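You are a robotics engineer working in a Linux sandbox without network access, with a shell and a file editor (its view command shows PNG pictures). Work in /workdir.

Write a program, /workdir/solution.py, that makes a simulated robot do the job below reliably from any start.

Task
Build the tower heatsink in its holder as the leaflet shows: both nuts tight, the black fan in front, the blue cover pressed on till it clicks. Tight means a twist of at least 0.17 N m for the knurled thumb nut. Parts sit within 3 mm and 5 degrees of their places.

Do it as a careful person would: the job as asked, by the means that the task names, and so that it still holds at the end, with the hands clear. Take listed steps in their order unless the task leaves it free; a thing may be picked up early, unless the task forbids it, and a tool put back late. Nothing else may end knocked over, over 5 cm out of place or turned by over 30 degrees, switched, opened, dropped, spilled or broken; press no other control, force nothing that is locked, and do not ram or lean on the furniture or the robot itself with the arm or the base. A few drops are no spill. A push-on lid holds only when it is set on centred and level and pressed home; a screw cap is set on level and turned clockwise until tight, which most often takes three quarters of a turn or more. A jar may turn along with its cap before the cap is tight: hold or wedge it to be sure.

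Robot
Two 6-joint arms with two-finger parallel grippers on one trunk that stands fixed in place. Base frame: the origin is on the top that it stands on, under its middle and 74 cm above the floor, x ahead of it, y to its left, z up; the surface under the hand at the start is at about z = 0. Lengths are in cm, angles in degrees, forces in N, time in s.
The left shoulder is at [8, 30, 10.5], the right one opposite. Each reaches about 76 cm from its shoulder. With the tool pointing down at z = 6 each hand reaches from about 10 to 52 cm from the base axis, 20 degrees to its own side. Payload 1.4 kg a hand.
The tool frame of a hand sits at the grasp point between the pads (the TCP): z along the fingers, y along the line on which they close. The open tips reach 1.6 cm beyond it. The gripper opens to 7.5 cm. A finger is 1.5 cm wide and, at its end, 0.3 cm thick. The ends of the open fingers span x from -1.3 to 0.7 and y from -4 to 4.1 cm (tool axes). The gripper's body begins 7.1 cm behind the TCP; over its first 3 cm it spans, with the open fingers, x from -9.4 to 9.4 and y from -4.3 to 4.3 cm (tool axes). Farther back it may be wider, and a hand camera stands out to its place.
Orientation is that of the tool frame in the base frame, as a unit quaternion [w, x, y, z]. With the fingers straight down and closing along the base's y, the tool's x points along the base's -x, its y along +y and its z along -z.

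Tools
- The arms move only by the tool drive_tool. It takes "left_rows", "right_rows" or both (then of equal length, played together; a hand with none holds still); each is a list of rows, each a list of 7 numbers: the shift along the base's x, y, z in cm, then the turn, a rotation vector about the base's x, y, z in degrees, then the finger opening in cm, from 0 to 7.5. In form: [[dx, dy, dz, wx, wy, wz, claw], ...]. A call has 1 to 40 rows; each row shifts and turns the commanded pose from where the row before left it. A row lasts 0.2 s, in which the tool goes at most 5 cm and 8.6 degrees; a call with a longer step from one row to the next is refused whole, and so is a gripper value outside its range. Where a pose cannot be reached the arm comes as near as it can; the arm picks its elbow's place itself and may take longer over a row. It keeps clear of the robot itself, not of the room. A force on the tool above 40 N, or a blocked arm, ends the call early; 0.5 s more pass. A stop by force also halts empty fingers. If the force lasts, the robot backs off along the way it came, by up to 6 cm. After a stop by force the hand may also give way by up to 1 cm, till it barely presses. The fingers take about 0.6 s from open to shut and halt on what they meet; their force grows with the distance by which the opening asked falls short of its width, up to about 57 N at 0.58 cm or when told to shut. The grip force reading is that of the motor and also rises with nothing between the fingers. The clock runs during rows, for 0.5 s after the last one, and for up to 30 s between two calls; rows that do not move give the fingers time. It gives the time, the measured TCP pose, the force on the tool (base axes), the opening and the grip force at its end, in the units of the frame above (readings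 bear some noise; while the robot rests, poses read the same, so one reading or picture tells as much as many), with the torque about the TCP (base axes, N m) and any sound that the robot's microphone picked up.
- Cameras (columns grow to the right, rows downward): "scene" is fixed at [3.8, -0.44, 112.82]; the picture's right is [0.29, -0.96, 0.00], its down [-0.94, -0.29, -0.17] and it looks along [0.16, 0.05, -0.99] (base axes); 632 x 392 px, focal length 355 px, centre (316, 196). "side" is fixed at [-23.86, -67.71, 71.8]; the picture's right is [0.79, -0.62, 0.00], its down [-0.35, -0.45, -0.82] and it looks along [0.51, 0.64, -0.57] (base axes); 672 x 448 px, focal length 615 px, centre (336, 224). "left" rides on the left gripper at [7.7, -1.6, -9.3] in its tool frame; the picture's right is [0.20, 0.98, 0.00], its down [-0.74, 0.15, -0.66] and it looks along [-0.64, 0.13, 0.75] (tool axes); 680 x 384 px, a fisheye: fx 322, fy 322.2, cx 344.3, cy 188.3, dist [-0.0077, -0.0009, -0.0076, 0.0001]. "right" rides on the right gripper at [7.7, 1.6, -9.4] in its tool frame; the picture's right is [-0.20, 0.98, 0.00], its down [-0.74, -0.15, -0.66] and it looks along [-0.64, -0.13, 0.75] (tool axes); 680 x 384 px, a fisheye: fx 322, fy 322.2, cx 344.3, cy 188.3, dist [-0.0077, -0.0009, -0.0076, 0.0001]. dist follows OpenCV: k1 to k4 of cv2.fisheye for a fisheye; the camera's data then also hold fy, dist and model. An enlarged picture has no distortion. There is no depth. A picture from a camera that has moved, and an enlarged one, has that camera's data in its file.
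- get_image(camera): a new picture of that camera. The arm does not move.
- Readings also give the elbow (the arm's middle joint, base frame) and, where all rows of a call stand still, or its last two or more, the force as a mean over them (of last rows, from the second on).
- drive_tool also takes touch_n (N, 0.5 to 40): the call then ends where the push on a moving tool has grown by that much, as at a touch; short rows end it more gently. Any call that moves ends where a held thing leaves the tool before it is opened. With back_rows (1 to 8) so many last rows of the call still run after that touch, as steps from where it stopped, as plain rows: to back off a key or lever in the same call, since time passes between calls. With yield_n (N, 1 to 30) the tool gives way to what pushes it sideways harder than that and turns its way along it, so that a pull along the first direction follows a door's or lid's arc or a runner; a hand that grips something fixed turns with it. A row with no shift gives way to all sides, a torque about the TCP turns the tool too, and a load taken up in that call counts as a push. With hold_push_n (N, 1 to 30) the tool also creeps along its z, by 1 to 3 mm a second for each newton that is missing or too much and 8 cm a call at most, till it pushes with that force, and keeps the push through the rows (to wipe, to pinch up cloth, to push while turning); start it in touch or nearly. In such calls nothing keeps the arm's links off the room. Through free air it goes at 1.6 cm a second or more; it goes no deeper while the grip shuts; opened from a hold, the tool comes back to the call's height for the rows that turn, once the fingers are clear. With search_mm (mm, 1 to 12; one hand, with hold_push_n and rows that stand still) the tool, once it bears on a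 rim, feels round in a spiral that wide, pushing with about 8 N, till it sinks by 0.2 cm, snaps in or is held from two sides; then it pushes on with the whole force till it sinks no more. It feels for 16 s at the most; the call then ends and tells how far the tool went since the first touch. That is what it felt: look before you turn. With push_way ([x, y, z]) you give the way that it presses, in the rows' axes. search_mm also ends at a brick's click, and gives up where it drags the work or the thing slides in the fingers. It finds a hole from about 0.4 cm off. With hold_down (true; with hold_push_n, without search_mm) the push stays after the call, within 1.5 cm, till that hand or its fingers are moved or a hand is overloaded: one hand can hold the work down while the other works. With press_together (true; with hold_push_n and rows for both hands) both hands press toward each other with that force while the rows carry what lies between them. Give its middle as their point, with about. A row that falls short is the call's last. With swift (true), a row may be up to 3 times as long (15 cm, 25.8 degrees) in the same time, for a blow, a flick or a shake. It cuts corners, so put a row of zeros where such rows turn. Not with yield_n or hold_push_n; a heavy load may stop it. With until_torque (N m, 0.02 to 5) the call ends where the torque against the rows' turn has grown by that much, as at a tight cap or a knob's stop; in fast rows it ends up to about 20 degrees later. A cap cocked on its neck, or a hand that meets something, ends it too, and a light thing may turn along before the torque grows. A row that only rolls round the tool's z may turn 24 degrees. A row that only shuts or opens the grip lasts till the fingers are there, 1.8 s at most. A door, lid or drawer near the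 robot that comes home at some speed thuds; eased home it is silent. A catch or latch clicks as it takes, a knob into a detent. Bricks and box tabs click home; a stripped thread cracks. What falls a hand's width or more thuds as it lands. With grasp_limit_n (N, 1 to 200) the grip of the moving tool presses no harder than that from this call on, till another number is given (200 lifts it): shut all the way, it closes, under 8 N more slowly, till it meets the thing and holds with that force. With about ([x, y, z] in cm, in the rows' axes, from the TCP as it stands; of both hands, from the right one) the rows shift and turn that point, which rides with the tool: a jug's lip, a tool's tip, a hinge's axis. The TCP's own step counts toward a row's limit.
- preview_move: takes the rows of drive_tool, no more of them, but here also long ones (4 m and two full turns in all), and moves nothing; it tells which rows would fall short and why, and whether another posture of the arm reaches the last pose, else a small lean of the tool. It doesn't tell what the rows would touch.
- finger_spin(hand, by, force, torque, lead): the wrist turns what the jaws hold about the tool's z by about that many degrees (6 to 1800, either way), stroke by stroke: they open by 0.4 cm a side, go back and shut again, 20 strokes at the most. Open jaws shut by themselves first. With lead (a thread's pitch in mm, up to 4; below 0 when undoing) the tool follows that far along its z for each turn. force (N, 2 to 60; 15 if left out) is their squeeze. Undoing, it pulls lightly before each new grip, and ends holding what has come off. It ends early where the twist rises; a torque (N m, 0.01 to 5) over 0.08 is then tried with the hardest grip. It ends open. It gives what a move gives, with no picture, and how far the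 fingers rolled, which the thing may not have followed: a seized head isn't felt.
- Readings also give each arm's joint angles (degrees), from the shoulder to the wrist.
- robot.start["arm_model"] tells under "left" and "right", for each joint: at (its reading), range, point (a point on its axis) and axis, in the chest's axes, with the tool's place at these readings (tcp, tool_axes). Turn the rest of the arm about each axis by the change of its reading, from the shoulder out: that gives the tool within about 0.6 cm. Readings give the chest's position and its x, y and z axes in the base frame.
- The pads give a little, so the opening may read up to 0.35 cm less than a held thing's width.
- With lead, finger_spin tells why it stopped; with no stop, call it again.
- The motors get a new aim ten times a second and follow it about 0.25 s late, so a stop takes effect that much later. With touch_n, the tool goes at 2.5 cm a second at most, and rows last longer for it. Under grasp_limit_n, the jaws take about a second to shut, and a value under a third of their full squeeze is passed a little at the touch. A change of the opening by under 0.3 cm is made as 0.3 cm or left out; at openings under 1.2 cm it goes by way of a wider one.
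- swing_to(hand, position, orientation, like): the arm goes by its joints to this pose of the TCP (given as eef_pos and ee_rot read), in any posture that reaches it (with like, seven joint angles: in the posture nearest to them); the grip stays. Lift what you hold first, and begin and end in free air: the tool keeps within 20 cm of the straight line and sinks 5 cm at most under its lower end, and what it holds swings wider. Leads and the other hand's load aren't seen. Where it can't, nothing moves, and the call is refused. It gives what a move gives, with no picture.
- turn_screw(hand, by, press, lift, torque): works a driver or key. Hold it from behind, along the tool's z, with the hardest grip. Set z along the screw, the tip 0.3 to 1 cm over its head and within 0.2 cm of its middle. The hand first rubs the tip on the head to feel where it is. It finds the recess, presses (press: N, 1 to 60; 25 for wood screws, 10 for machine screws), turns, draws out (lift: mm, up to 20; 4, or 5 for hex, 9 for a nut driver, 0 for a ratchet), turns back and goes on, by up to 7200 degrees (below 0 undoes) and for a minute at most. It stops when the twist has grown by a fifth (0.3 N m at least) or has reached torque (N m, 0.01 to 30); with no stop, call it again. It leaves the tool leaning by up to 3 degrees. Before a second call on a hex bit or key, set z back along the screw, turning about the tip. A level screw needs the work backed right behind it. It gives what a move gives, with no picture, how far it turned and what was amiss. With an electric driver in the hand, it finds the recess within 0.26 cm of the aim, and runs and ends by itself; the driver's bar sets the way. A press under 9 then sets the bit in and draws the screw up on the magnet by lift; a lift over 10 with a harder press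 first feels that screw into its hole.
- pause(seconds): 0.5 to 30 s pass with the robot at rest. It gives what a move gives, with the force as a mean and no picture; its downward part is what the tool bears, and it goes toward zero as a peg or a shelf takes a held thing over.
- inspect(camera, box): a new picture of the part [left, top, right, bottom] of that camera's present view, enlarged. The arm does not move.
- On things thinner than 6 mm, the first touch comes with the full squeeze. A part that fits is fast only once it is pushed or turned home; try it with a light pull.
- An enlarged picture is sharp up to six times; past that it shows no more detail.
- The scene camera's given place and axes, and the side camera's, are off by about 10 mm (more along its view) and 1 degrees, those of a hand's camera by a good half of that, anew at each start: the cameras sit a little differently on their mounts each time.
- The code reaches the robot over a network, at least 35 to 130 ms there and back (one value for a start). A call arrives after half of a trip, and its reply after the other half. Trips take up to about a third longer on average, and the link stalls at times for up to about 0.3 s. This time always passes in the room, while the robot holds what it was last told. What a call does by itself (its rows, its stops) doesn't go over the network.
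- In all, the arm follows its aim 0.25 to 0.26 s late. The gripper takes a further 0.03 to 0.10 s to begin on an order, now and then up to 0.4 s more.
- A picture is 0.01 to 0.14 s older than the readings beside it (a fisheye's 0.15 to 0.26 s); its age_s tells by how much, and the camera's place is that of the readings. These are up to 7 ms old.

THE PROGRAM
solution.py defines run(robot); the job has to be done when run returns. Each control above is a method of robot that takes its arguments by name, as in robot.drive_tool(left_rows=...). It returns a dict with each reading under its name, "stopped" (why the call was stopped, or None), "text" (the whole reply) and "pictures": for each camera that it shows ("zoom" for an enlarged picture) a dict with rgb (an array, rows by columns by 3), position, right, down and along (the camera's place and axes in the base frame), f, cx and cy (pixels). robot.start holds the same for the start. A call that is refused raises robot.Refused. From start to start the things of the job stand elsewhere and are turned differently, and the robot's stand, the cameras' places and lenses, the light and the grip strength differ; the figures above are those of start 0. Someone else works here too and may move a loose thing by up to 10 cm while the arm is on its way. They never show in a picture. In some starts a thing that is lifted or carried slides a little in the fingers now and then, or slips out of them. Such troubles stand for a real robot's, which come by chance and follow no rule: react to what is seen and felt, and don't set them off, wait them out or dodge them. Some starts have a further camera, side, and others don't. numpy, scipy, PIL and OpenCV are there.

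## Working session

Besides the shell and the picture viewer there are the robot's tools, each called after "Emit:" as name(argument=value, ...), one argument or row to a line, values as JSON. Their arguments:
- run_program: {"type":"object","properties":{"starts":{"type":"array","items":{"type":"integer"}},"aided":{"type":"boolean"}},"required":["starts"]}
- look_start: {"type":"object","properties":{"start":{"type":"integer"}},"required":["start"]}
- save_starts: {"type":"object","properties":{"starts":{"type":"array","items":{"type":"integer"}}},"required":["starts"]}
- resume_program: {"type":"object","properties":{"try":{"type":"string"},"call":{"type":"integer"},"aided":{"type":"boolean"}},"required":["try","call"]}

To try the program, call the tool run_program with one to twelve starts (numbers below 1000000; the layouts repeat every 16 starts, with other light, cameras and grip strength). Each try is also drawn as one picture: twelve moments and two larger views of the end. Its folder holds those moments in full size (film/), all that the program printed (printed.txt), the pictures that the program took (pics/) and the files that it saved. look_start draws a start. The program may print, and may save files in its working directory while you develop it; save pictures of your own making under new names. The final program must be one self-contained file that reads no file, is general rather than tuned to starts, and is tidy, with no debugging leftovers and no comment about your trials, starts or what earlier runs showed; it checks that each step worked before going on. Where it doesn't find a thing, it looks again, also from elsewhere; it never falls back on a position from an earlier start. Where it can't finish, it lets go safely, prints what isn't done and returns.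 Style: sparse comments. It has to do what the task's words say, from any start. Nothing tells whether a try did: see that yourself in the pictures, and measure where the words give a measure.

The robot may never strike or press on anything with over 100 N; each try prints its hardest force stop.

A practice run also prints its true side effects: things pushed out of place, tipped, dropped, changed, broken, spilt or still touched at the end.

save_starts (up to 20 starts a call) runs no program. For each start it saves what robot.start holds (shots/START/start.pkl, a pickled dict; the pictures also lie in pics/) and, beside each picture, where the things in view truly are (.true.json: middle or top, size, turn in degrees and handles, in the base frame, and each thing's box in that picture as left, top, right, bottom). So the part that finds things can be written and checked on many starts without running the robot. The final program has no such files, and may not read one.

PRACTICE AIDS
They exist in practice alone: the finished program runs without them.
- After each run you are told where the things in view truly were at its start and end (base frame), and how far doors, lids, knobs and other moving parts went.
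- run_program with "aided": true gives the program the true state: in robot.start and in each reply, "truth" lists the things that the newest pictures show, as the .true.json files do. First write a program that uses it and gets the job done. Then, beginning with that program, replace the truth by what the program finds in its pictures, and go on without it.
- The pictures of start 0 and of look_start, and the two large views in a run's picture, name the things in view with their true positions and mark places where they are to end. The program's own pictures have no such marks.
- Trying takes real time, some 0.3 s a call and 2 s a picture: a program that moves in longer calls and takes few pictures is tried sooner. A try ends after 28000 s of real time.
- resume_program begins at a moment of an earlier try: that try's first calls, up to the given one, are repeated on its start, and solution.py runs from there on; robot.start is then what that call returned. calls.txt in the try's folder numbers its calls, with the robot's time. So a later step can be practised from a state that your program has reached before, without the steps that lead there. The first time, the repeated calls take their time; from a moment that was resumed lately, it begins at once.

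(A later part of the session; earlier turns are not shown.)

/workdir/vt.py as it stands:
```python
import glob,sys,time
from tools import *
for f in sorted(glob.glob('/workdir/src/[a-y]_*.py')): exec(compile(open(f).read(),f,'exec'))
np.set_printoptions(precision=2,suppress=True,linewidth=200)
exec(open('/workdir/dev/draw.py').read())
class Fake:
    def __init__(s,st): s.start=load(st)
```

```bash
cd /workdir; cat src/d_fit.py src/c_parts.py; cat lug.py
```

```text
# ---------------------------------------------------------------- fitting shapes to pictures

ON_TABLE = spread((3, 3, 0, 0, 0, 20))


class Body:
    """A shape or a camera at a pose; doubt is that pose's covariance, or None where it is taken as known."""

    def __init__(self, shape, T, doubt=None):
        self.shape = shape
        self.expect(T, doubt)

    def expect(self, T, doubt=None):
        self.T, self.prior, self.doubt, self.rest = T.copy(), T.copy(), doubt, doubt

    def corners(self):
        return carry(self.T, self.shape.frame)

    def middle(self):
        return self.corners().mean(0)

    def gaps(self, centres, radii):
        """How far rows of balls keep from the body."""
        distance = self.shape.distance(carry(inv(self.T), centres).reshape(-1, 3), np.tile(radii + 3, len(centres)))
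        return distance.reshape(len(centres), -1) - radii


class View:
    def __init__(self, picture, camera=None):
        self.picture = picture  # dev
        self.rgb = picture["rgb"]
        self.size = np.array(self.rgb.shape[1::-1])
        self.told = np.eye(4)
        axes = np.array([picture["right"], picture["down"], picture["along"]]).T
        self.told[:3, :3] = Rotation.from_matrix(axes).as_matrix()
        self.told[:3, 3] = picture["position"]
        self.camera = camera or Body(None, self.told)
        self.f = np.array([picture["f"], picture.get("fy", picture["f"])])
        self.centre = np.array([picture["cx"], picture["cy"]])
        self.dist = picture["dist"] if picture.get("model") == "fisheye" else None
        self.screens = []
        self.tensors, self.paints = {}, {}

    def lens(self, Q):
        if self.dist is None:
            return Q[..., :2] / np.maximum(Q[..., 2:], 1e-3) * self.f + self.centre
        r = norm(Q[..., :2]) + 1e-9
        angle = np.arctan2(r, Q[..., 2])
        bent = angle * np.polyval([*self.dist[::-1], 1], np.minimum(angle, 1.25) ** 2)
        return Q[..., :2] * (bent / r)[..., None] * self.f + self.centre

    def project(self, P):
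        return self.lens(carry(inv(self.camera.T), P))

    def pixels(self, point):
        """Pixels per cm at a point."""
        return self.f[0] / norm(point - self.camera.T[:3, 3])

    def covers(self, bodies):
        """Shapes and poses of the bodies and of all else that stands in the way of this view."""
        return [(b.shape, b.T) for b in bodies] + [(shape, self.camera.T @ T) for shape, T in self.screens]

    def inside(self, u, margin=3):
        ok = ((u > margin) & (u < self.size - margin)).all(-1)
        return ok if self.dist is None else ok & (norm(u - self.centre) < 1.03 * self.f[0])

    def sample(self, image, u):
        grid = np.clip(u - 0.5, -9, 9999).astype(np.float32).reshape(len(u), -1, 2)
        out = cv2.remap(image, grid, None, cv2.INTER_LINEAR, borderMode=cv2.BORDER_CONSTANT)
        return out.reshape(u.shape[:-1] + image.shape[2:])

    def tensor(self, blur):
        if blur not in self.tensors:
            image = cv2.GaussianBlur(self.rgb.astype(np.float32), (0, 0), blur)
            gx, gy = (cv2.Scharr(image, -1, *order, scale=np.hypot(blur, 0.8) / 13) for order in ((1, 0), (0, 1)))
            self.tensors[blur] = np.dstack([(gx * gx).sum(2), (gx * gy).sum(2), (gy * gy).sum(2)])
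        return self.tensors[blur]

    def contrast(self, u, normal, blur):
        """Height of the colour step across the given normals."""
        J = self.sample(self.tensor(blur), u)
        nx, ny = normal[..., 0], normal[..., 1]
        along = J[..., 0] * nx * nx + 2 * J[..., 1] * nx * ny + J[..., 2] * ny * ny
        return np.sqrt(np.maximum(along - 3 * (J[..., 0] + J[..., 2] - along), 0))


class Trace:
    """The lines of a body that one view shows."""

    def __init__(self, view, body, others=()):
        self.view, self.body = view, body
        eye = view.camera.T[:3, 3]
        P, tangent, weight = body.shape.edges(carry(inv(body.T), eye))
        world = carry(body.T, P)
        keep = np.flatnonzero((weight > 0) & view.inside(view.project(world)))
        screens = [(b.shape, b.T, -0.012) for b in {body, *others}]
        screens += [(shape, view.camera.T @ T, 0.08) for shape, T in view.screens]
        for shape, T, grow in screens:
            if len(keep):
                keep = keep[~shape.hides(carry(inv(T), eye), carry(inv(T), world[keep]), grow)]
        self.index, self.P, self.tangent, self.weight = keep, P[keep], tangent[keep], weight[keep]
        self.place()

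    def place(self):
        self.world = carry(self.body.T, self.P)
        self.u = self.view.project(self.world)
        step = self.view.project(carry(self.body.T, self.P + 0.01 * self.tangent)) - self.u
        self.normal = unit(step[:, ::-1] * [1, -1])

    def search(self, reach):
        """Finds the picture's edges within reach pixels of each point."""
        blur = 0.8 if reach < 7 else 1.5 if reach < 16 else 2.5
        offsets = np.linspace(-reach - 1, reach + 1, 2 * min(int(2 * reach) + 2, 24) + 1)
        c = self.view.contrast(self.u[:, None] + offsets[:, None] * self.normal[:, None], self.normal[:, None], blur)
        left, mid, right = c[:, :-2], c[:, 1:-1], c[:, 2:]
        peak = (mid > left) & (mid >= right) & (mid > 6)
        shift = 0.5 * (left - right) / np.minimum(left - 2 * mid + right, -1e-6)
        self.found = offsets[1:-1] + np.clip(shift, -1, 1) * (offsets[1] - offsets[0])
        self.strength = peak * mid ** 2 / (mid ** 2 + 20 ** 2)
        self.step = peak * mid
        self.u0, self.normal0 = self.u, self.normal

    def match(self, width):
        """Each point's signed distance from its best edge, and how much it counts."""
        miss = self.found - ((self.u - self.u0) * self.normal0).sum(1)[:, None]
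        near = 1 / (1 + (miss / width) ** 2) ** 2
        best = np.arange(len(miss)), (near * self.strength * np.sqrt(self.step)).argmax(1)
        return miss[best], (near * self.strength)[best]

    def slopes(self):
        """Pixels across each line per cm that its point moves."""
        moved = self.view.project(self.world[:, None] + 0.01 * np.eye(3)) - self.u[:, None]
        return (moved * self.normal0[:, None]).sum(2) / 0.01


def fit(views, bodies, reach=0.4, others=()):
    """Moves doubtful bodies and cameras till the lines lie on the pictures' edges; rest is the doubt that is left."""
    movers = [b for b in dict.fromkeys([*bodies, *(v.camera for v in views)]) if b.doubt is not None]
    slots, n = {b: slice(6 * k, 6 * k + 6) for k, b in enumerate(movers)}, 6 * len(movers)
    stiff = np.zeros((n, n))
    for b in movers:
        stiff[slots[b], slots[b]] = np.linalg.inv(b.doubt)
    for shrink in (1, 0.6, 0.35, 0.2, 0.1, 0):
        traces = [Trace(v, b, [*bodies, *others]) for v in views for b in bodies if v.camera in slots or b in slots]
        traces = [t for t in traces if len(t.P) >= 8]
        for t in traces:
            t.reach = max(reach * shrink * t.view.pixels(t.world.mean(0)), 2.5)
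            t.search(t.reach)
        for share in (0.8, 0.6, 0.45, 0.4):
            H, g = stiff.copy(), stiff @ np.concatenate([gap(b.prior, b.T) for b in movers])
            for t in traces:
                miss, weight = t.match(t.reach * share)
                slopes, J = t.slopes(), np.zeros((len(miss), n))
                for b, sign in ((t.body, 1), (t.view.camera, -1)):
                    if b in slots:
                        J[:, slots[b]] = sign * np.c_[slopes, np.radians(np.cross(t.world - b.T[:3, 3], slopes))]
                weight = weight * t.weight / t.reach ** 2
                H += (J.T * weight) @ J
                g += J.T @ (weight * miss)
            step = np.linalg.solve(H, g)
            for b in movers:
                b.T = nudge(b.T, step[slots[b]])
            for t in traces:
                t.place()
    rest = np.linalg.inv(H)
    for b in movers:
        b.rest = rest[slots[b], slots[b]]


def agreement(views, body, others=()):
    """The share of a body's visible lines that lie on edges."""
    traces = [t for t in (Trace(v, body, others) for v in views) if len(t.P) >= 8]
    for t in traces:
        t.search(3)
    return sum(t.weight @ t.match(1.5)[1] for t in traces) / (sum(t.weight.sum() for t in traces) + 5)


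def fit_widely(views, body, mover, others=(), reach=0.3):
    """Like fit, for one body or camera that may lie too far off its prior; returns the agreement."""
    tries = np.random.default_rng(0).multivariate_normal(np.zeros(6), mover.doubt, 2000)
    poses, scores = nudge(mover.prior, tries), 0.0
    mover.T = mover.prior.copy()
    for t in (Trace(v, body, others) for v in views):
        if len(t.P) >= 8:
            some = slice(None, None, len(t.P) // 100 + 1)
            moved = carry(poses, t.P[some]) if mover is body else carry(mover.T @ inv(poses), t.world[some])
            blur = int(np.clip(0.1 * t.view.pixels(t.world.mean(0)), 2, 5))
            c = t.view.contrast(t.view.project(moved), t.normal[some], blur)
            scores = scores + (c ** 2 / (c ** 2 + 20 ** 2)) @ t.weight[some]
    results = []
    for T in [mover.prior, *poses[np.argsort(-np.atleast_1d(scores))[:4]]]:
        mover.T = T.copy()
        fit(views, [body], reach, others)
        off = gap(mover.T, mover.prior)
        share = agreement(views, body, others)
        results.append((share - 0.002 * off @ np.linalg.solve(mover.doubt, off), share, mover.T, mover.rest))
    _, share, mover.T, mover.rest = max(results, key=lambda r: r[0])
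    return share
# ---------------------------------------------------------------- the parts
# Each has its origin under its middle and the holder's axes when in place: x from front to back, z up.

SIDES = (-1, 1)
PLATE, COMB_TOP, PITCH, STUD_X, LEG_Y = 0.8, 4.8, 1.5, 4.2, 2.9
PIPE_R, PIPE_H, RACK_PLATE, RACK_PITCH = 0.395, 12.5, 0.7, 4.0
PACK_H, NUT_H, NUT_R, STUD_H, FAN_X = 2.0, 1.25, 1.08, 3.1, 3.34
TIP = 1.4


def make_holder():
    s = Shape()
    s.box((-7.5, 7.5), (-7, 7), (0.1, PLATE), (0.12, 0.12))
    s.outline([(-7.2, -3, PLATE), (-6.1, -3, PLATE), (-6.1, 3, PLATE), (-7.2, 3, PLATE)], weight=1.5)
    bevel = (0.23, 0.23)
    for i in SIDES:
        for j in SIDES:
            s.circle((i * 6.8, j * 6.3, PLATE + 0.17), 0.335)
            for a, b in ((0.42, 1.08), (1.92, 2.575)):
                s.box((j * a, j * b), (i * 2.195, i * 3.34), (PLATE, COMB_TOP), bevel, weight=0.5)
        s.box((-2.575, 2.575), (i * 3.34, i * 4), (PLATE, COMB_TOP), bevel, weight=0.5)
        s.box((i * 5.23, i * 5.79), (-1.1, 1.1), (PLATE, 1.37), (0.21, 0.21), weight=0.5)
        s.box((-2, 2), (i * 1.835, i * 2.4), (PLATE, 1.2), (0.21, 0.21), weight=0.3)
    return s.done()


def make_rack():
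    s = Shape()
    s.box((-6, 6), (-5.1, 5.1), (0, RACK_PLATE), (0.12, 0.12))
    for i in SIDES:
        for j in SIDES:
            s.circle((i * 5.3, j * 4.4, RACK_PLATE + 0.17), 0.335, weight=2)
            for x in (-RACK_PITCH, 0, RACK_PITCH):
                s.box((x + j * 0.45, x + j * 1.05), (i * 2.2, i * 3.34), (RACK_PLATE, 4.7), (0.23, 0.23), weight=0)
        s.box((-5.05, 5.05), (i * 3.34, i * 4), (RACK_PLATE, 4.7), (0.23, 0.23), weight=0.2)
    return s.done()


def make_base():
    s = Shape(0.15)
    s.box((-2.6, 2.6), (-1.79, 1.79), (0, 0.5))
    for i in SIDES:
        s.box((i * 2.6, i * 5.18), (-1.19, 1.19), (0, 0.39))
        for a, b in ((0.425, 1.075), (1.925, 2.6)):
            s.box((i * a, i * b), (-1.79, 1.79), (0.5, 1.1), (0.17, 0.17), weight=0.5)
        s.rod((i * STUD_X, 0, 0.39), (i * STUD_X, 0, 1.37), 0.69, ends=(False, True))
        s.rod((i * STUD_X, 0, 1.37), (i * STUD_X, 0, STUD_H - 0.17), 0.245, weight=1.5)
        s.rod((i * STUD_X, 0, STUD_H - 0.17), (i * STUD_X, 0, STUD_H), 0.245, 0.15, ends=(False, True))
    return s.done()


def make_pipe():
    s = Shape()
    for i in SIDES:
        s.rod((0, i * LEG_Y, PIPE_R + 1), (0, i * LEG_Y, PIPE_H - 1), PIPE_R)
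        s.rod((0, i * LEG_Y, PIPE_H - 1), (0, i * LEG_Y, PIPE_H), PIPE_R, 0.1, weight=3)
        arc = [(0, i * (LEG_Y - 1 + np.sin(t)), PIPE_R + 1 - np.cos(t)) for t in np.linspace(0, np.pi / 2, 4)]
        for a, b in zip(arc, arc[1:]):
            s.rod(a, b, PIPE_R)
    s.rod((0, 1 - LEG_Y, PIPE_R), (0, LEG_Y - 1, PIPE_R), PIPE_R)
    return s.done()


def make_bar():
    s = Shape(0.15)
    s.box((-5.3, 5.3), (-1.4, 1.4), (0, 0.8), corner=0.4)
    s.box((-2.2, 2.2), (-1.32, 1.32), (0.8, 1.8), weight=0.4)
    for i in SIDES:
        s.circle((i * STUD_X, 0, 0.8), 0.29, weight=2)
    return s.done()


def make_nut():
    s = Shape(0.08)
    s.rod((0, 0, 0.25), (0, 0, NUT_H), NUT_R, ends=(True, True))
    s.rod((0, 0, 0), (0, 0, 0.25), 0.8, ends=(True, False))
    s.circle((0, 0, NUT_H), 0.28, weight=2)
    return s.done()


def make_pack():
    s = Shape(0.15)
    s.box((-2.6, 2.6), (-3.85, 3.85), (0, PACK_H), weight=0)
    end = [(2.6, 4.2), (2.14, 4.2), (2.14, 3.85), (1.66, 3.85), (1.66, 4.2)]
    end = [(-x, y) for x, y in end] + end[::-1]
    for i in SIDES:
        for x in ((-2.6, -2.14), (-1.66, 1.66), (2.14, 2.6)):
            s.box(x, (i * 3.85, i * 4.2), (0, PACK_H), weight=0)
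        for x in (-PITCH, 0, PITCH):
            s.circle((x, i * LEG_Y, PACK_H), 0.412, weight=1.5)
        for j in SIDES:
            s.line((i * 2.6, j * 4.2, 0), (i * 2.6, j * 4.2, PACK_H), i * X, j * Y, 0.5)
    ring = np.array([(i * x, i * y) for i in SIDES for x, y in end])
    for a, b in zip(ring, np.roll(ring, -1, 0)):
        out = unit([a[1] - b[1], b[0] - a[0], 0])
        s.line((*a, PACK_H), (*b, PACK_H), Z, out)
        if norm(a - b) > 1:
            s.line((*a, 0), (*b, 0), -Z, out, 0.4)
    return s.done()


def make_fan():
    s = Shape()
    bevels = [(0, i, j, 3.6 + 7.96 * (j > 0)) for i in SIDES for j in SIDES]
    faces = [(-1, 0, 0, 1.81), (1, 0, 0, 0.7), (0, -1, 0, 3.96), (0, 1, 0, 3.96), (0, 0, -1, 0), (0, 0, 1, 7.96)]
    s.solid(faces + bevels)
    for i, x in zip(SIDES, (-1.81, 0.7)):
        s.box((-0.15, 1.8), (i * 4.24, i * 4.48), (0, 8))
        s.box((-0.15, 0.7), (i * 3.96, i * 4.24), (0, 7.96), weight=0)
        s.box((0.7, 1.82), (i * 3.74, i * 4.45), (8, 8.25))
        s.box((1.26, 1.62), (i * 3.9, i * 4.24), (0.06, 8), weight=0.5)
        s.circle((x, 0, 3.98), 3.675, i * X, weight=0.6)
        for y, z in itertools.product((-3.42, 3.42), repeat=2):
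            s.circle((x, y, 3.98 + z), 0.225, i * X, weight=1.5)
    return s.done()


def make_cover():
    s = Shape(0.15)
    s.box((-2.4, 2.4), (-3.59, 3.59), (0, 1.08), corner=0.22)
    s.box((-2.3, 2.3), (-3.5, 3.5), (1.08, 1.165), weight=0)
    s.box((-2.39, 2.39), (-3.59, 3.59), (1.165, 1.4), (0.05, 0.05), corner=0.15)
    return s.done()


def make_leaflet():
    s = Shape(0.6)
    up, out = np.array([0.447, 0, 0.894]), np.array([-0.894, 0, 0.447])
    s.solid([(*out, 0), (*-out, 0.3), (*up, 29.7), (*-up, 0), (*Y, 21), (*-Y, 21)], 0)
    s.outline([-21 * Y, 21 * Y, 21 * Y + 29.7 * up, -21 * Y + 29.7 * up], out)
    return s.done()


def make_block(x, y, z):
    s = Shape(1.0)
    s.box(x, y, z)
    return s.done()


# Sections of a finger in tool axes: z, x of the flat and of the curved side, y of the inner and outer face.
FINGER = np.array([(TIP, 0.62, -0.45, 0, 0.29), (1.1, 0.62, -0.76, 0, 0.36), (0.1, 0.63, -1.67, 0.01, 0.52),
                   (-1.4, 0.65, -3.0, 0.09, 0.78), (-2.9, 0.67, -4.29, 0.17, 1.39), (-4.4, 0.69, -5.83, 0.3, 2.0),
                   (-5.1, 0.7, -7.2, 0.37, 2.27)])


def finger_sections(opening, side):
    return np.array([[(x, side * (opening / 2 + y), z) for x, y in ((xf, yi), (xf, yo), (xc, yo), (xc, yi))]
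                     for z, xf, xc, yi, yo in FINGER])


@functools.cache
def make_fingers(opening):
    s = Shape(0.15)
    for side in SIDES:
        sections = finger_sections(opening, side)
        for a, b in zip(sections, sections[1:]):
            normals = unit(np.cross(np.roll(a, -1, 0) - a, b - a))
            normals *= np.sign((normals * (a - (a + b).mean(0) / 2)).sum(1))[:, None]
            s.solid([(*Z, a[0, 2]), (*-Z, -b[0, 2]), *np.c_[normals, (normals * a).sum(1)]], 0)
            for j in range(4):
                s.line(a[j], b[j], normals[j], normals[j - 1])
                if a[0, 2] == TIP:
                    s.line(a[j], a[(j + 1) % 4], Z, normals[j])
        s.box((-9, 0.7), (side * (opening / 2 + 0.3), side * (opening / 2 + 2.7)), (-7, -5.1), weight=0)
    s.box((-9, 0.8), (-4.7, 4.7), (-9.2, -6.3), weight=0)
    s.creases = 0
    return s.done()


@functools.cache
def hand_balls(opening, camera_y):
    """Balls (x, y, z, r) in tool axes that stand for the hand."""
    balls = []
    for side in SIDES:
        sections = finger_sections(opening, side)
        foot = sections[-1] + [[0, 0, -1.6], [0, 0.4 * side, -1.6], [-1.9, 0.4 * side, -1.6], [-1.9, 0, -1.6]]
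        sections = np.vstack([sections, foot[None]])
        for section in np.vstack([sections, (sections[2:] + sections[1:-1]) / 2]):
            for share in np.linspace(0, 1, int(np.ptp(section[:, 0]) / 1.1) + 2):
                balls += [(*p, 0) for p in share * section[:2] + (1 - share) * section[:1:-1]]
    balls += [(x, y, -8.0, 1.1) for x in (-0.3, -2.9, -5.5, -8) for y in np.linspace(-3.7, 3.7, 6)]
    balls += [(-4.4, 0, z, 3.1) for z in (-11, -14, -17)] + [(-8.2, 0, -10.3, 1.8)]
    balls += [(x, camera_y * (x + 4.4) / 13.6, -11.8, 0.7) for x in np.arange(-1, 8, 1.2)]
    return np.array(balls + [(9.2, camera_y * 1.15, -11.1, 2.0)])


SHAPES = dict(holder=make_holder(), rack=make_rack(), base=make_base(), pipe=make_pipe(), bar=make_bar(),
              nut=make_nut(), pack=make_pack(), fan=make_fan(), cover=make_cover(), leaflet=make_leaflet(),
              carton=make_block((-17, 17), (-9, 9), (0, 9)))


exec(open('/workdir/off.py').read())
import sys,time
from multiprocessing import Pool
def lugs():
    s=Shape(0.1)
    for i in SIDES: s.box((0.7, 1.82), (i * 3.74, i * 4.45), (8, 8.25))
    s.done(); s.lines=s.lines[s.lines[:,2]>8.05]; return s
LUGS=lugs()
def load(f):
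    d=dump(f); vs=d['views']; c0=vs[0].camera
    if len(vs)==4:
        c1=Body(None,c0.T@inv(vs[0].told)@vs[1].told); vs[1].camera=vs[3].camera=c1
    return d
def one(f):
    d=load(f); vs=d['views']; b=d['bodies'][0]
    if b.name!='fan' or len(vs)<4: return None
    out=[]; t=time.time()
    for ang in (0,180,90,270):
        T=b.T@pose((0,0,3.98),(ang,0,0))@pose((0,0,-3.98)); row=[]
        for v in vs[2:]:
            v.camera.doubt=None
            g=Body(b.shape,T); A=lever(T[:3,3]-g.middle()); g.expect(T,A@spread((.3,.3,.3,1.5,1.5,1.5))@A.T)
            s=fit_widely([v],g,g,d['others'])
            row+=[s,agreement([v],Body(LUGS,g.T),[g]+d['others'])]
        out.append(row)
    return f,np.array(out),time.time()-t
if __name__=='__main__':
    fs=sorted(sum((glob.glob('/workdir/runs/%s*/dbg/*_examine.pkl'%p) for p in sys.argv[1:]),[]))
    with Pool(2) as p: R=[r for r in p.map(one,fs,4) if r]
    for f,o,t in R: print(f[14:-12].replace('/dbg',''),' | '.join('%.2f %.2f, %.2f %.2f'%tuple(r[[0,2,1,3]]) for r in o),'%.0f'%t)
```

```bash
cd /workdir; cat off.py; cat dev/base.py dev/draw.py; cat dev/drop.py; ls runs | tail -40; ls runs/*/dbg/*_examine.pkl | wc -l
```

```text
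exec(open("/workdir/vt.py").read())
import os
os.makedirs('/tmp/off',exist_ok=True); _d=os.getcwd(); os.chdir('/tmp/off'); exec(open('/workdir/dev/base.py').read()); os.chdir(_d)
class FR:
    start=None; Refused=Exception
def note(*a): print(*['%.2f'%x if isinstance(x,(float,np.floating)) else x for x in a])
G=builtins.G; G['note']=note
def ck(run,label):
    import glob
    return restore(FR(),glob.glob('/workdir/runs/%s/ck_%s.pkl'%('%03d_*'%run if isinstance(run,int) else run,label))[0])
def why(a,q,opening=None):
    P,r=a.balls(np.atleast_2d(q),opening); out=[]
    for b in a.obstacles():
        d=b.shape.distance(carry(inv(b.T),P[0]),r+3)-r
        if d.min()<3: out.append((getattr(b,'name','wall'),round(d.min(),2),int(d.argmin())-len(r),P[0][d.argmin()],r[d.argmin()]))
    return out
def shp(n): return SHAPES[n] if isinstance(n,str) else make_fingers(n)
def dump(path):
    d=pickle.load(open(path,'rb')); cam=Body(None,d['cam'],spread((.5,.5,.5,2,2,2))); vs=[]
    for p,sc in d['views']:
        v=View(dict(p,rgb=cv2.imdecode(p['rgb'],1)),cam); v.screens=[(shp(n),T) for n,T in sc]; vs.append(v)
    def B(n,T): b=Body(shp(n),T); b.name=n; return b
    d['views']=vs; d['bodies']=[B(*x) for x in d['bodies']]; d['others']=[B(*x) for x in d['others']]; return d
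def pfit(make,p,free,cases,reach=(6,4,3,2.5,2.5),sig=.3):
    """cases: (views, body, others, mover); make(p)->Shape"""
    p=dict(p); p0=dict(p)
    for r in reach:
        S=make(p); D={k:make({**p,k:p[k]+.004}) for k in free}
        H=np.eye(len(free))/sig**2; g=np.array([(p0[k]-p[k])/sig**2 for k in free]); sc=[]
        for views,body,others,mover in cases:
            body.shape=S; fit(views,[body],r*.02,others); sc.append(agreement(views,body,others))
            Js=[];ws=[];ms=[]
            for v in views:
                t=Trace(v,body,others)
                if len(t.P)<8: continue
                t.search(r); m,w=t.match(r*.5); sl=t.slopes(); eye=carry(inv(body.T),v.camera.T[:3,3]); cols=[]
                for k in free:
                    P=D[k].edges(eye)[0]
                    if len(P)!=len(S.edges(eye)[0]): print('count',k); cols.append(0*m); continue
                    d=(P[t.index]-t.P)/.004; d[norm(d)>5]=0; cols.append((sl*(d@body.T[:3,:3].T)).sum(1))
                Js.append(np.c_[np.array(cols).T,sl,np.radians(np.cross(t.world-body.T[:3,3],sl))]); ws.append(w*t.weight/r**2); ms.append(m)
            if not Js: continue
            J,w,m=np.vstack(Js),np.concatenate(ws),np.concatenate(ms); A=(J.T*w)@J; b=J.T@(w*m); n=len(free)
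            K=A[:n,n:]@np.linalg.inv(A[n:,n:]+np.linalg.inv(spread((.5,.5,.5,2,2,2)))); H+=A[:n,:n]-K@A[n:,:n]; g+=b[:n]-K@b[n:]
        for k,s in zip(free,np.linalg.solve(H,g)): p[k]+=float(s)
    print('agree',np.round(sc,2)); print({k:'%.3f+-%.3f'%(p[k],s) for k,s in zip(free,np.sqrt(np.diag(np.linalg.inv(H))))}); return p
def replay_overview(j,run,n):
    import json
    from PIL import Image
    def pic(n):
        f=glob.glob('/workdir/runs/%s/pics/%03d_*.png'%(run,n))[0]; d=json.load(open(f[:-3]+'json')); d['rgb']=np.array(Image.open(f).convert('RGB')); return d
    it=iter(range(n,n+9))
    class Rb:
        def get_image(s,**k): return dict(pictures=dict(scene=pic(next(it))))
        def inspect(s,**k): return dict(pictures=dict(zoom=pic(next(it))))
    j.robot=Rb(); return j.overview()

import pickle, os, time
np.set_printoptions(precision=2,suppress=True,linewidth=200)
class Spy:
    def __init__(s,r,n=0): s.r=r; s.n=n; s.start=r.start; s.Refused=r.Refused; s.truth={}; s.t=0
    def __getattr__(s,k):
        f=getattr(s.r,k)
        def g(**kw):
            s.n+=1; out=f(**kw); s.t=out.get('t',s.t)
            if out.get('truth'): s.truth=out['truth']
            if k not in('get_image','inspect','preview_move'):
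                h='left' if 'left_rows' in kw or kw.get('hand')=='left' else 'right'; rows=np.array(kw.get(h+'_rows',[[0]*7]))
                extra=[l for l in out['text'].split('\n') if any(w in l.lower() for w in('short','search','slid'))]
                if out.get('heard'): LOG.write('%d HEARD %s\n'%(s.n,out['heard'])); extra.append(out['heard'])
                if out.get('stopped') and not kw.get('touch_n') and not kw.get('until_torque'): LOG.write('%d STOP %s\n'%(s.n,out['stopped'][:150]))
                CALLS.write('%d %s t%.0f %s n%d d%s c%.2f %s -> p%s F%s M%s o%.2f g%.0f %s %s\n'%(s.n,k[:5],s.t,h[0],len(rows),rows[:,:6].sum(0),rows[-1,6],{a:b for a,b in kw.items() if 'rows' not in a} or '',np.array(out[h+'_eef_pos']),np.array(out.get(h+'_mean force',out[h+'_wrist_force'])),np.array(out[h+'_ft_torque']),out[h+'_opening'],out[h+'_finger_force'],out['stopped'] or '',extra or '')); CALLS.flush()
            return out
        return g
CALLS=open('moves.txt','w'); LOG=open('log.txt','w'); SPY=[None]; T0=time.time()
def note(*a):
    line=' '.join('%.2f'%x if isinstance(x,(float,np.floating)) else str(x) for x in a)
    LOG.write('%d %s\n'%(SPY[0].n,line)); LOG.flush(); CALLS.write('# '+line+'\n')
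def snap(label,views,bodies,others=()):
    os.makedirs('dbg',exist_ok=True)
    if DUMP: pickle.dump(dict(views=[(dict(v.picture,rgb=cv2.imencode('.jpg',v.rgb,[1,96,cv2.IMWRITE_JPEG_SAMPLING_FACTOR,cv2.IMWRITE_JPEG_SAMPLING_FACTOR_444])[1]),[(nm(s),T) for s,T in v.screens]) for v in views],cam=views[0].camera.T,prior=views[0].camera.prior,doubt=views[0].camera.doubt,bodies=[(nm(b.shape),b.T) for b in bodies],others=[(nm(b.shape),b.T) for b in others],truth=SPY[0].truth),open('dbg/%04d_%s.pkl'%(SPY[0].n,label),'wb'))
    ims=[overlay(v,bodies,1,others) for v in views]; h=max(i.shape[0] for i in ims)
    cv2.imwrite('dbg/%04d_%s.jpg'%(SPY[0].n,label),np.hstack([np.pad(i,((0,h-i.shape[0]),(0,0),(0,0))) for i in ims])[...,::-1])
class P(pickle.Pickler):
    def persistent_id(s,o):
        if isinstance(o,Spy): return 'robot'
        for k,v in SHAPES.items():
            if o is v: return k
        if isinstance(o,Kind):
            for n,ks in {**{n:[k] for n,k in KINDS.items()},**RESTS}.items():
                for i,k in enumerate(ks):
                    if k is o: return (n,i)
    def reducer_override(s,o):
        if isinstance(o,type) and o.__name__ in globals() and globals()[o.__name__] is o and o.__module__==P.__module__: return (eval,('__import__("builtins").G["%s"]'%o.__name__,))
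        return NotImplemented
class U(pickle.Unpickler):
    def persistent_load(s,k): return SPY[0] if k=='robot' else (RESTS.get(k[0]) or [KINDS[k[0]]])[k[1]] if isinstance(k,tuple) else SHAPES[k]
import builtins; builtins.G=globals()
def keep(job,label):
    P(open('ck_%s.pkl'%label,'wb')).dump((SPY[0].n,job.robot.start,job)); note('CHECKPOINT',label,'t=%.0f real=%.0f cpu=%.0f rss=%d'%(SPY[0].t,time.time()-T0,time.process_time(),__import__('resource').getrusage(0).ru_maxrss/1e3))
def restore(robot,path):
    SPY[0]=Spy(robot); n,start,job=U(open(path,'rb')).load(); SPY[0].n=n; SPY[0].start=start; return job
TRUE={'base':'copper base','pipe':'heat pipe','bar':'clamp bar','nut':'thumb nut','pack':'fin pack','cover':'top cover','black fan':'fan','white fan':'fan'}
def truly(job,body):
    """true centre/yaw/tilt of the nearest such thing, and my estimate, both from the holder"""
    tr=SPY[0].truth
    if not tr or body is None: return ''
    if isinstance(tr,dict): tr=tr.get('things',tr)
    h=job.holder.T; H=np.array([32,-5.5,0] if h[0,3]<34.7 else [37,-10.5,0])
    T=next((a.T@a.grip for a in job.arms if a.held is body),body.T); T=inv(h)@T
    c=carry(T,(body.shape.low+body.shape.high)/2)
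    ts=[t for t in tr if TRUE[body.name] in t['name']]
    if not ts: return 'unseen'
    t=min(ts,key=lambda t:norm(t['centre']-H-c))
    return 'TRUE %s yaw %s tilt %s | mine %s %.1f %.1f'%(t['centre']-H,t['yaw'],t['tilt'],c,wrap(yaw_of(T)-90,180),tilt_of(T))
DUMP=True
def nm(s): return next((k for k,v in SHAPES.items() if v is s),None) or round(2*(s.lines[:,1].max(initial=0)-FINGER[-1,4]),1)
def overlay(view,bodies,s=1,others=(),crop=None):
    o=cv2.resize(view.rgb,None,fx=s,fy=s,interpolation=cv2.INTER_CUBIC) if s!=1 else view.rgb.copy()
    U=[]
    for b in bodies:
        t=Trace(view,b,[*bodies,*others])
        if len(t.P)<2: continue
        t.search(3); m,w=t.match(1.5); U.append(t.u)
        for u,k in zip(t.u,w):
            cv2.circle(o,tuple(((u*s-.5)*16).astype(int).tolist()),12,(255,0,255) if k>.3 else (255,255,0) if k>.1 else (0,0,255),-1,cv2.LINE_AA,4)
    if crop and U:
        u=U[-1]*s; lo=np.maximum(u.min(0)-crop,0).astype(int); hi=(u.max(0)+crop).astype(int); o=o[lo[1]:hi[1],lo[0]:hi[0]]
    return o
def fitsize(o,n):
    k=n/max(o.shape[:2]); return cv2.resize(o,None,fx=k,fy=k,interpolation=cv2.INTER_AREA if k<1 else cv2.INTER_CUBIC)

def tilt_of(T):
    return np.degrees(np.arccos(np.clip(T[2, 2], -1, 1)))

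DROP=dict(left=None,done=set(),rng=None,names=None)
_drive=Arm.drive; _take=Hands.take
def take(s,arm,body,grasp):
    ok=_take(s,arm,body,grasp); DROP['left']=None
    if ok and id(body) not in DROP['done'] and DROP['rng'].random()<DROP['names'].get(body.name,0):
        DROP['left']=int(DROP['rng'].uniform(5,42)); note('will drop',body.name,DROP['left'])
    return ok
def drive(s,steps,claws=None,**o):
    import inspect
    k=DROP['left']
    if not s.held or k is None: return _drive(s,steps,claws,**o)
    if any(f.function in('align','lower','watch','hook','feed','let_go') for f in inspect.stack()[1:9]): DROP['left']=None; return _drive(s,steps,claws,**o)
    if k>=len(steps): DROP['left']-=len(steps); return _drive(s,steps,claws,**o)
    DROP['left']=None; DROP['done'].add(id(s.held))
    w=min(s.opening+.7,7.5); st=np.vstack([steps[:k+1],np.zeros((3,6))]); _drive(s,st,np.r_[np.zeros(k),[w]*4])
    note('TROUBLE test drop',s.held.name); _drive(s,np.zeros((4,6)),0); s.aim=s.q
    raise Trouble('test drop: still held')
Arm.drive=drive; Hands.take=take
def set_nut(s,arm,T):
    x,(low,high)=(inv(s.holder.T)@T)[0,3],arm.grasp.span
    start=lambda:s.over("bar",x,THREAD_START,high-4)
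    s.put(arm,start,STUD_TOP-THREAD_START,s.region((x-1.5,x+1.5),(-1.5,1.5),(3,5.5))); s.lower(arm,start(),beyond=.1)
_seated=Hands.seated
def seated(s,arm,body,T): return _seated(s,arm,body,raised(T,.45) if body.name=='nut' else T)
Job.set_nut=set_nut; Hands.seated=seated
def run(robot):
    SPY[0]=robot=Spy(robot); DROP['rng']=np.random.default_rng(int(robot.start['pictures']['scene']['rgb'].sum())+SEED); DROP['names']=NAMES
    j=Job(robot); steps=list(j.steps()); packs=0
    for k,(name,step) in enumerate(steps):
        if 'packs' in name:
            z=COMB_TOP+packs*PACK_H; step=lambda:j.install("pack",j.right,j.set_pack,j.place(0,z),HOVER-z)
        elif k>7 and packs<4 or k==len(steps)-1: break
        try: step(); packs+='packs' in name
        except (Lost,Trouble,robot.Refused) as reason:
            print('FAILED',name,reason); note('GAVE UP',name,reason)
            if k<6: break
            for arm in j.arms[::-1]: j.clear_away(arm)
            if 'nut' in name or 'pack' in name:
                for b in j.named('nut' if 'nut' in name else 'pack'):
                    if b.tried or id(b) in DROP['done']: b.name='leaflet'
        keep(j,'step%02d'%k)
SEED=2
NAMES={'base':0,'bar':.6,'pipe':0,'nut':1,'pack':.4,'black fan':.6,'white fan':.6,'cover':1}
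055_start44
055_start46
055_start47
056_start1
056_start2
056_start3
056_start5
056_start6
056_start9
057_start1
057_start2
057_start4
057_start5
057_start7
057_start9
058_start48
058_start49
058_start50
058_start51
058_start52
058_start53
059_start1
059_start49
059_start51
059_start6
060_start6
061_start49
062_start54
062_start55
062_start56
062_start57
062_start58
062_start59
063_start56
064_start60
064_start61
064_start62
064_start63
064_start64
064_start65
242
```

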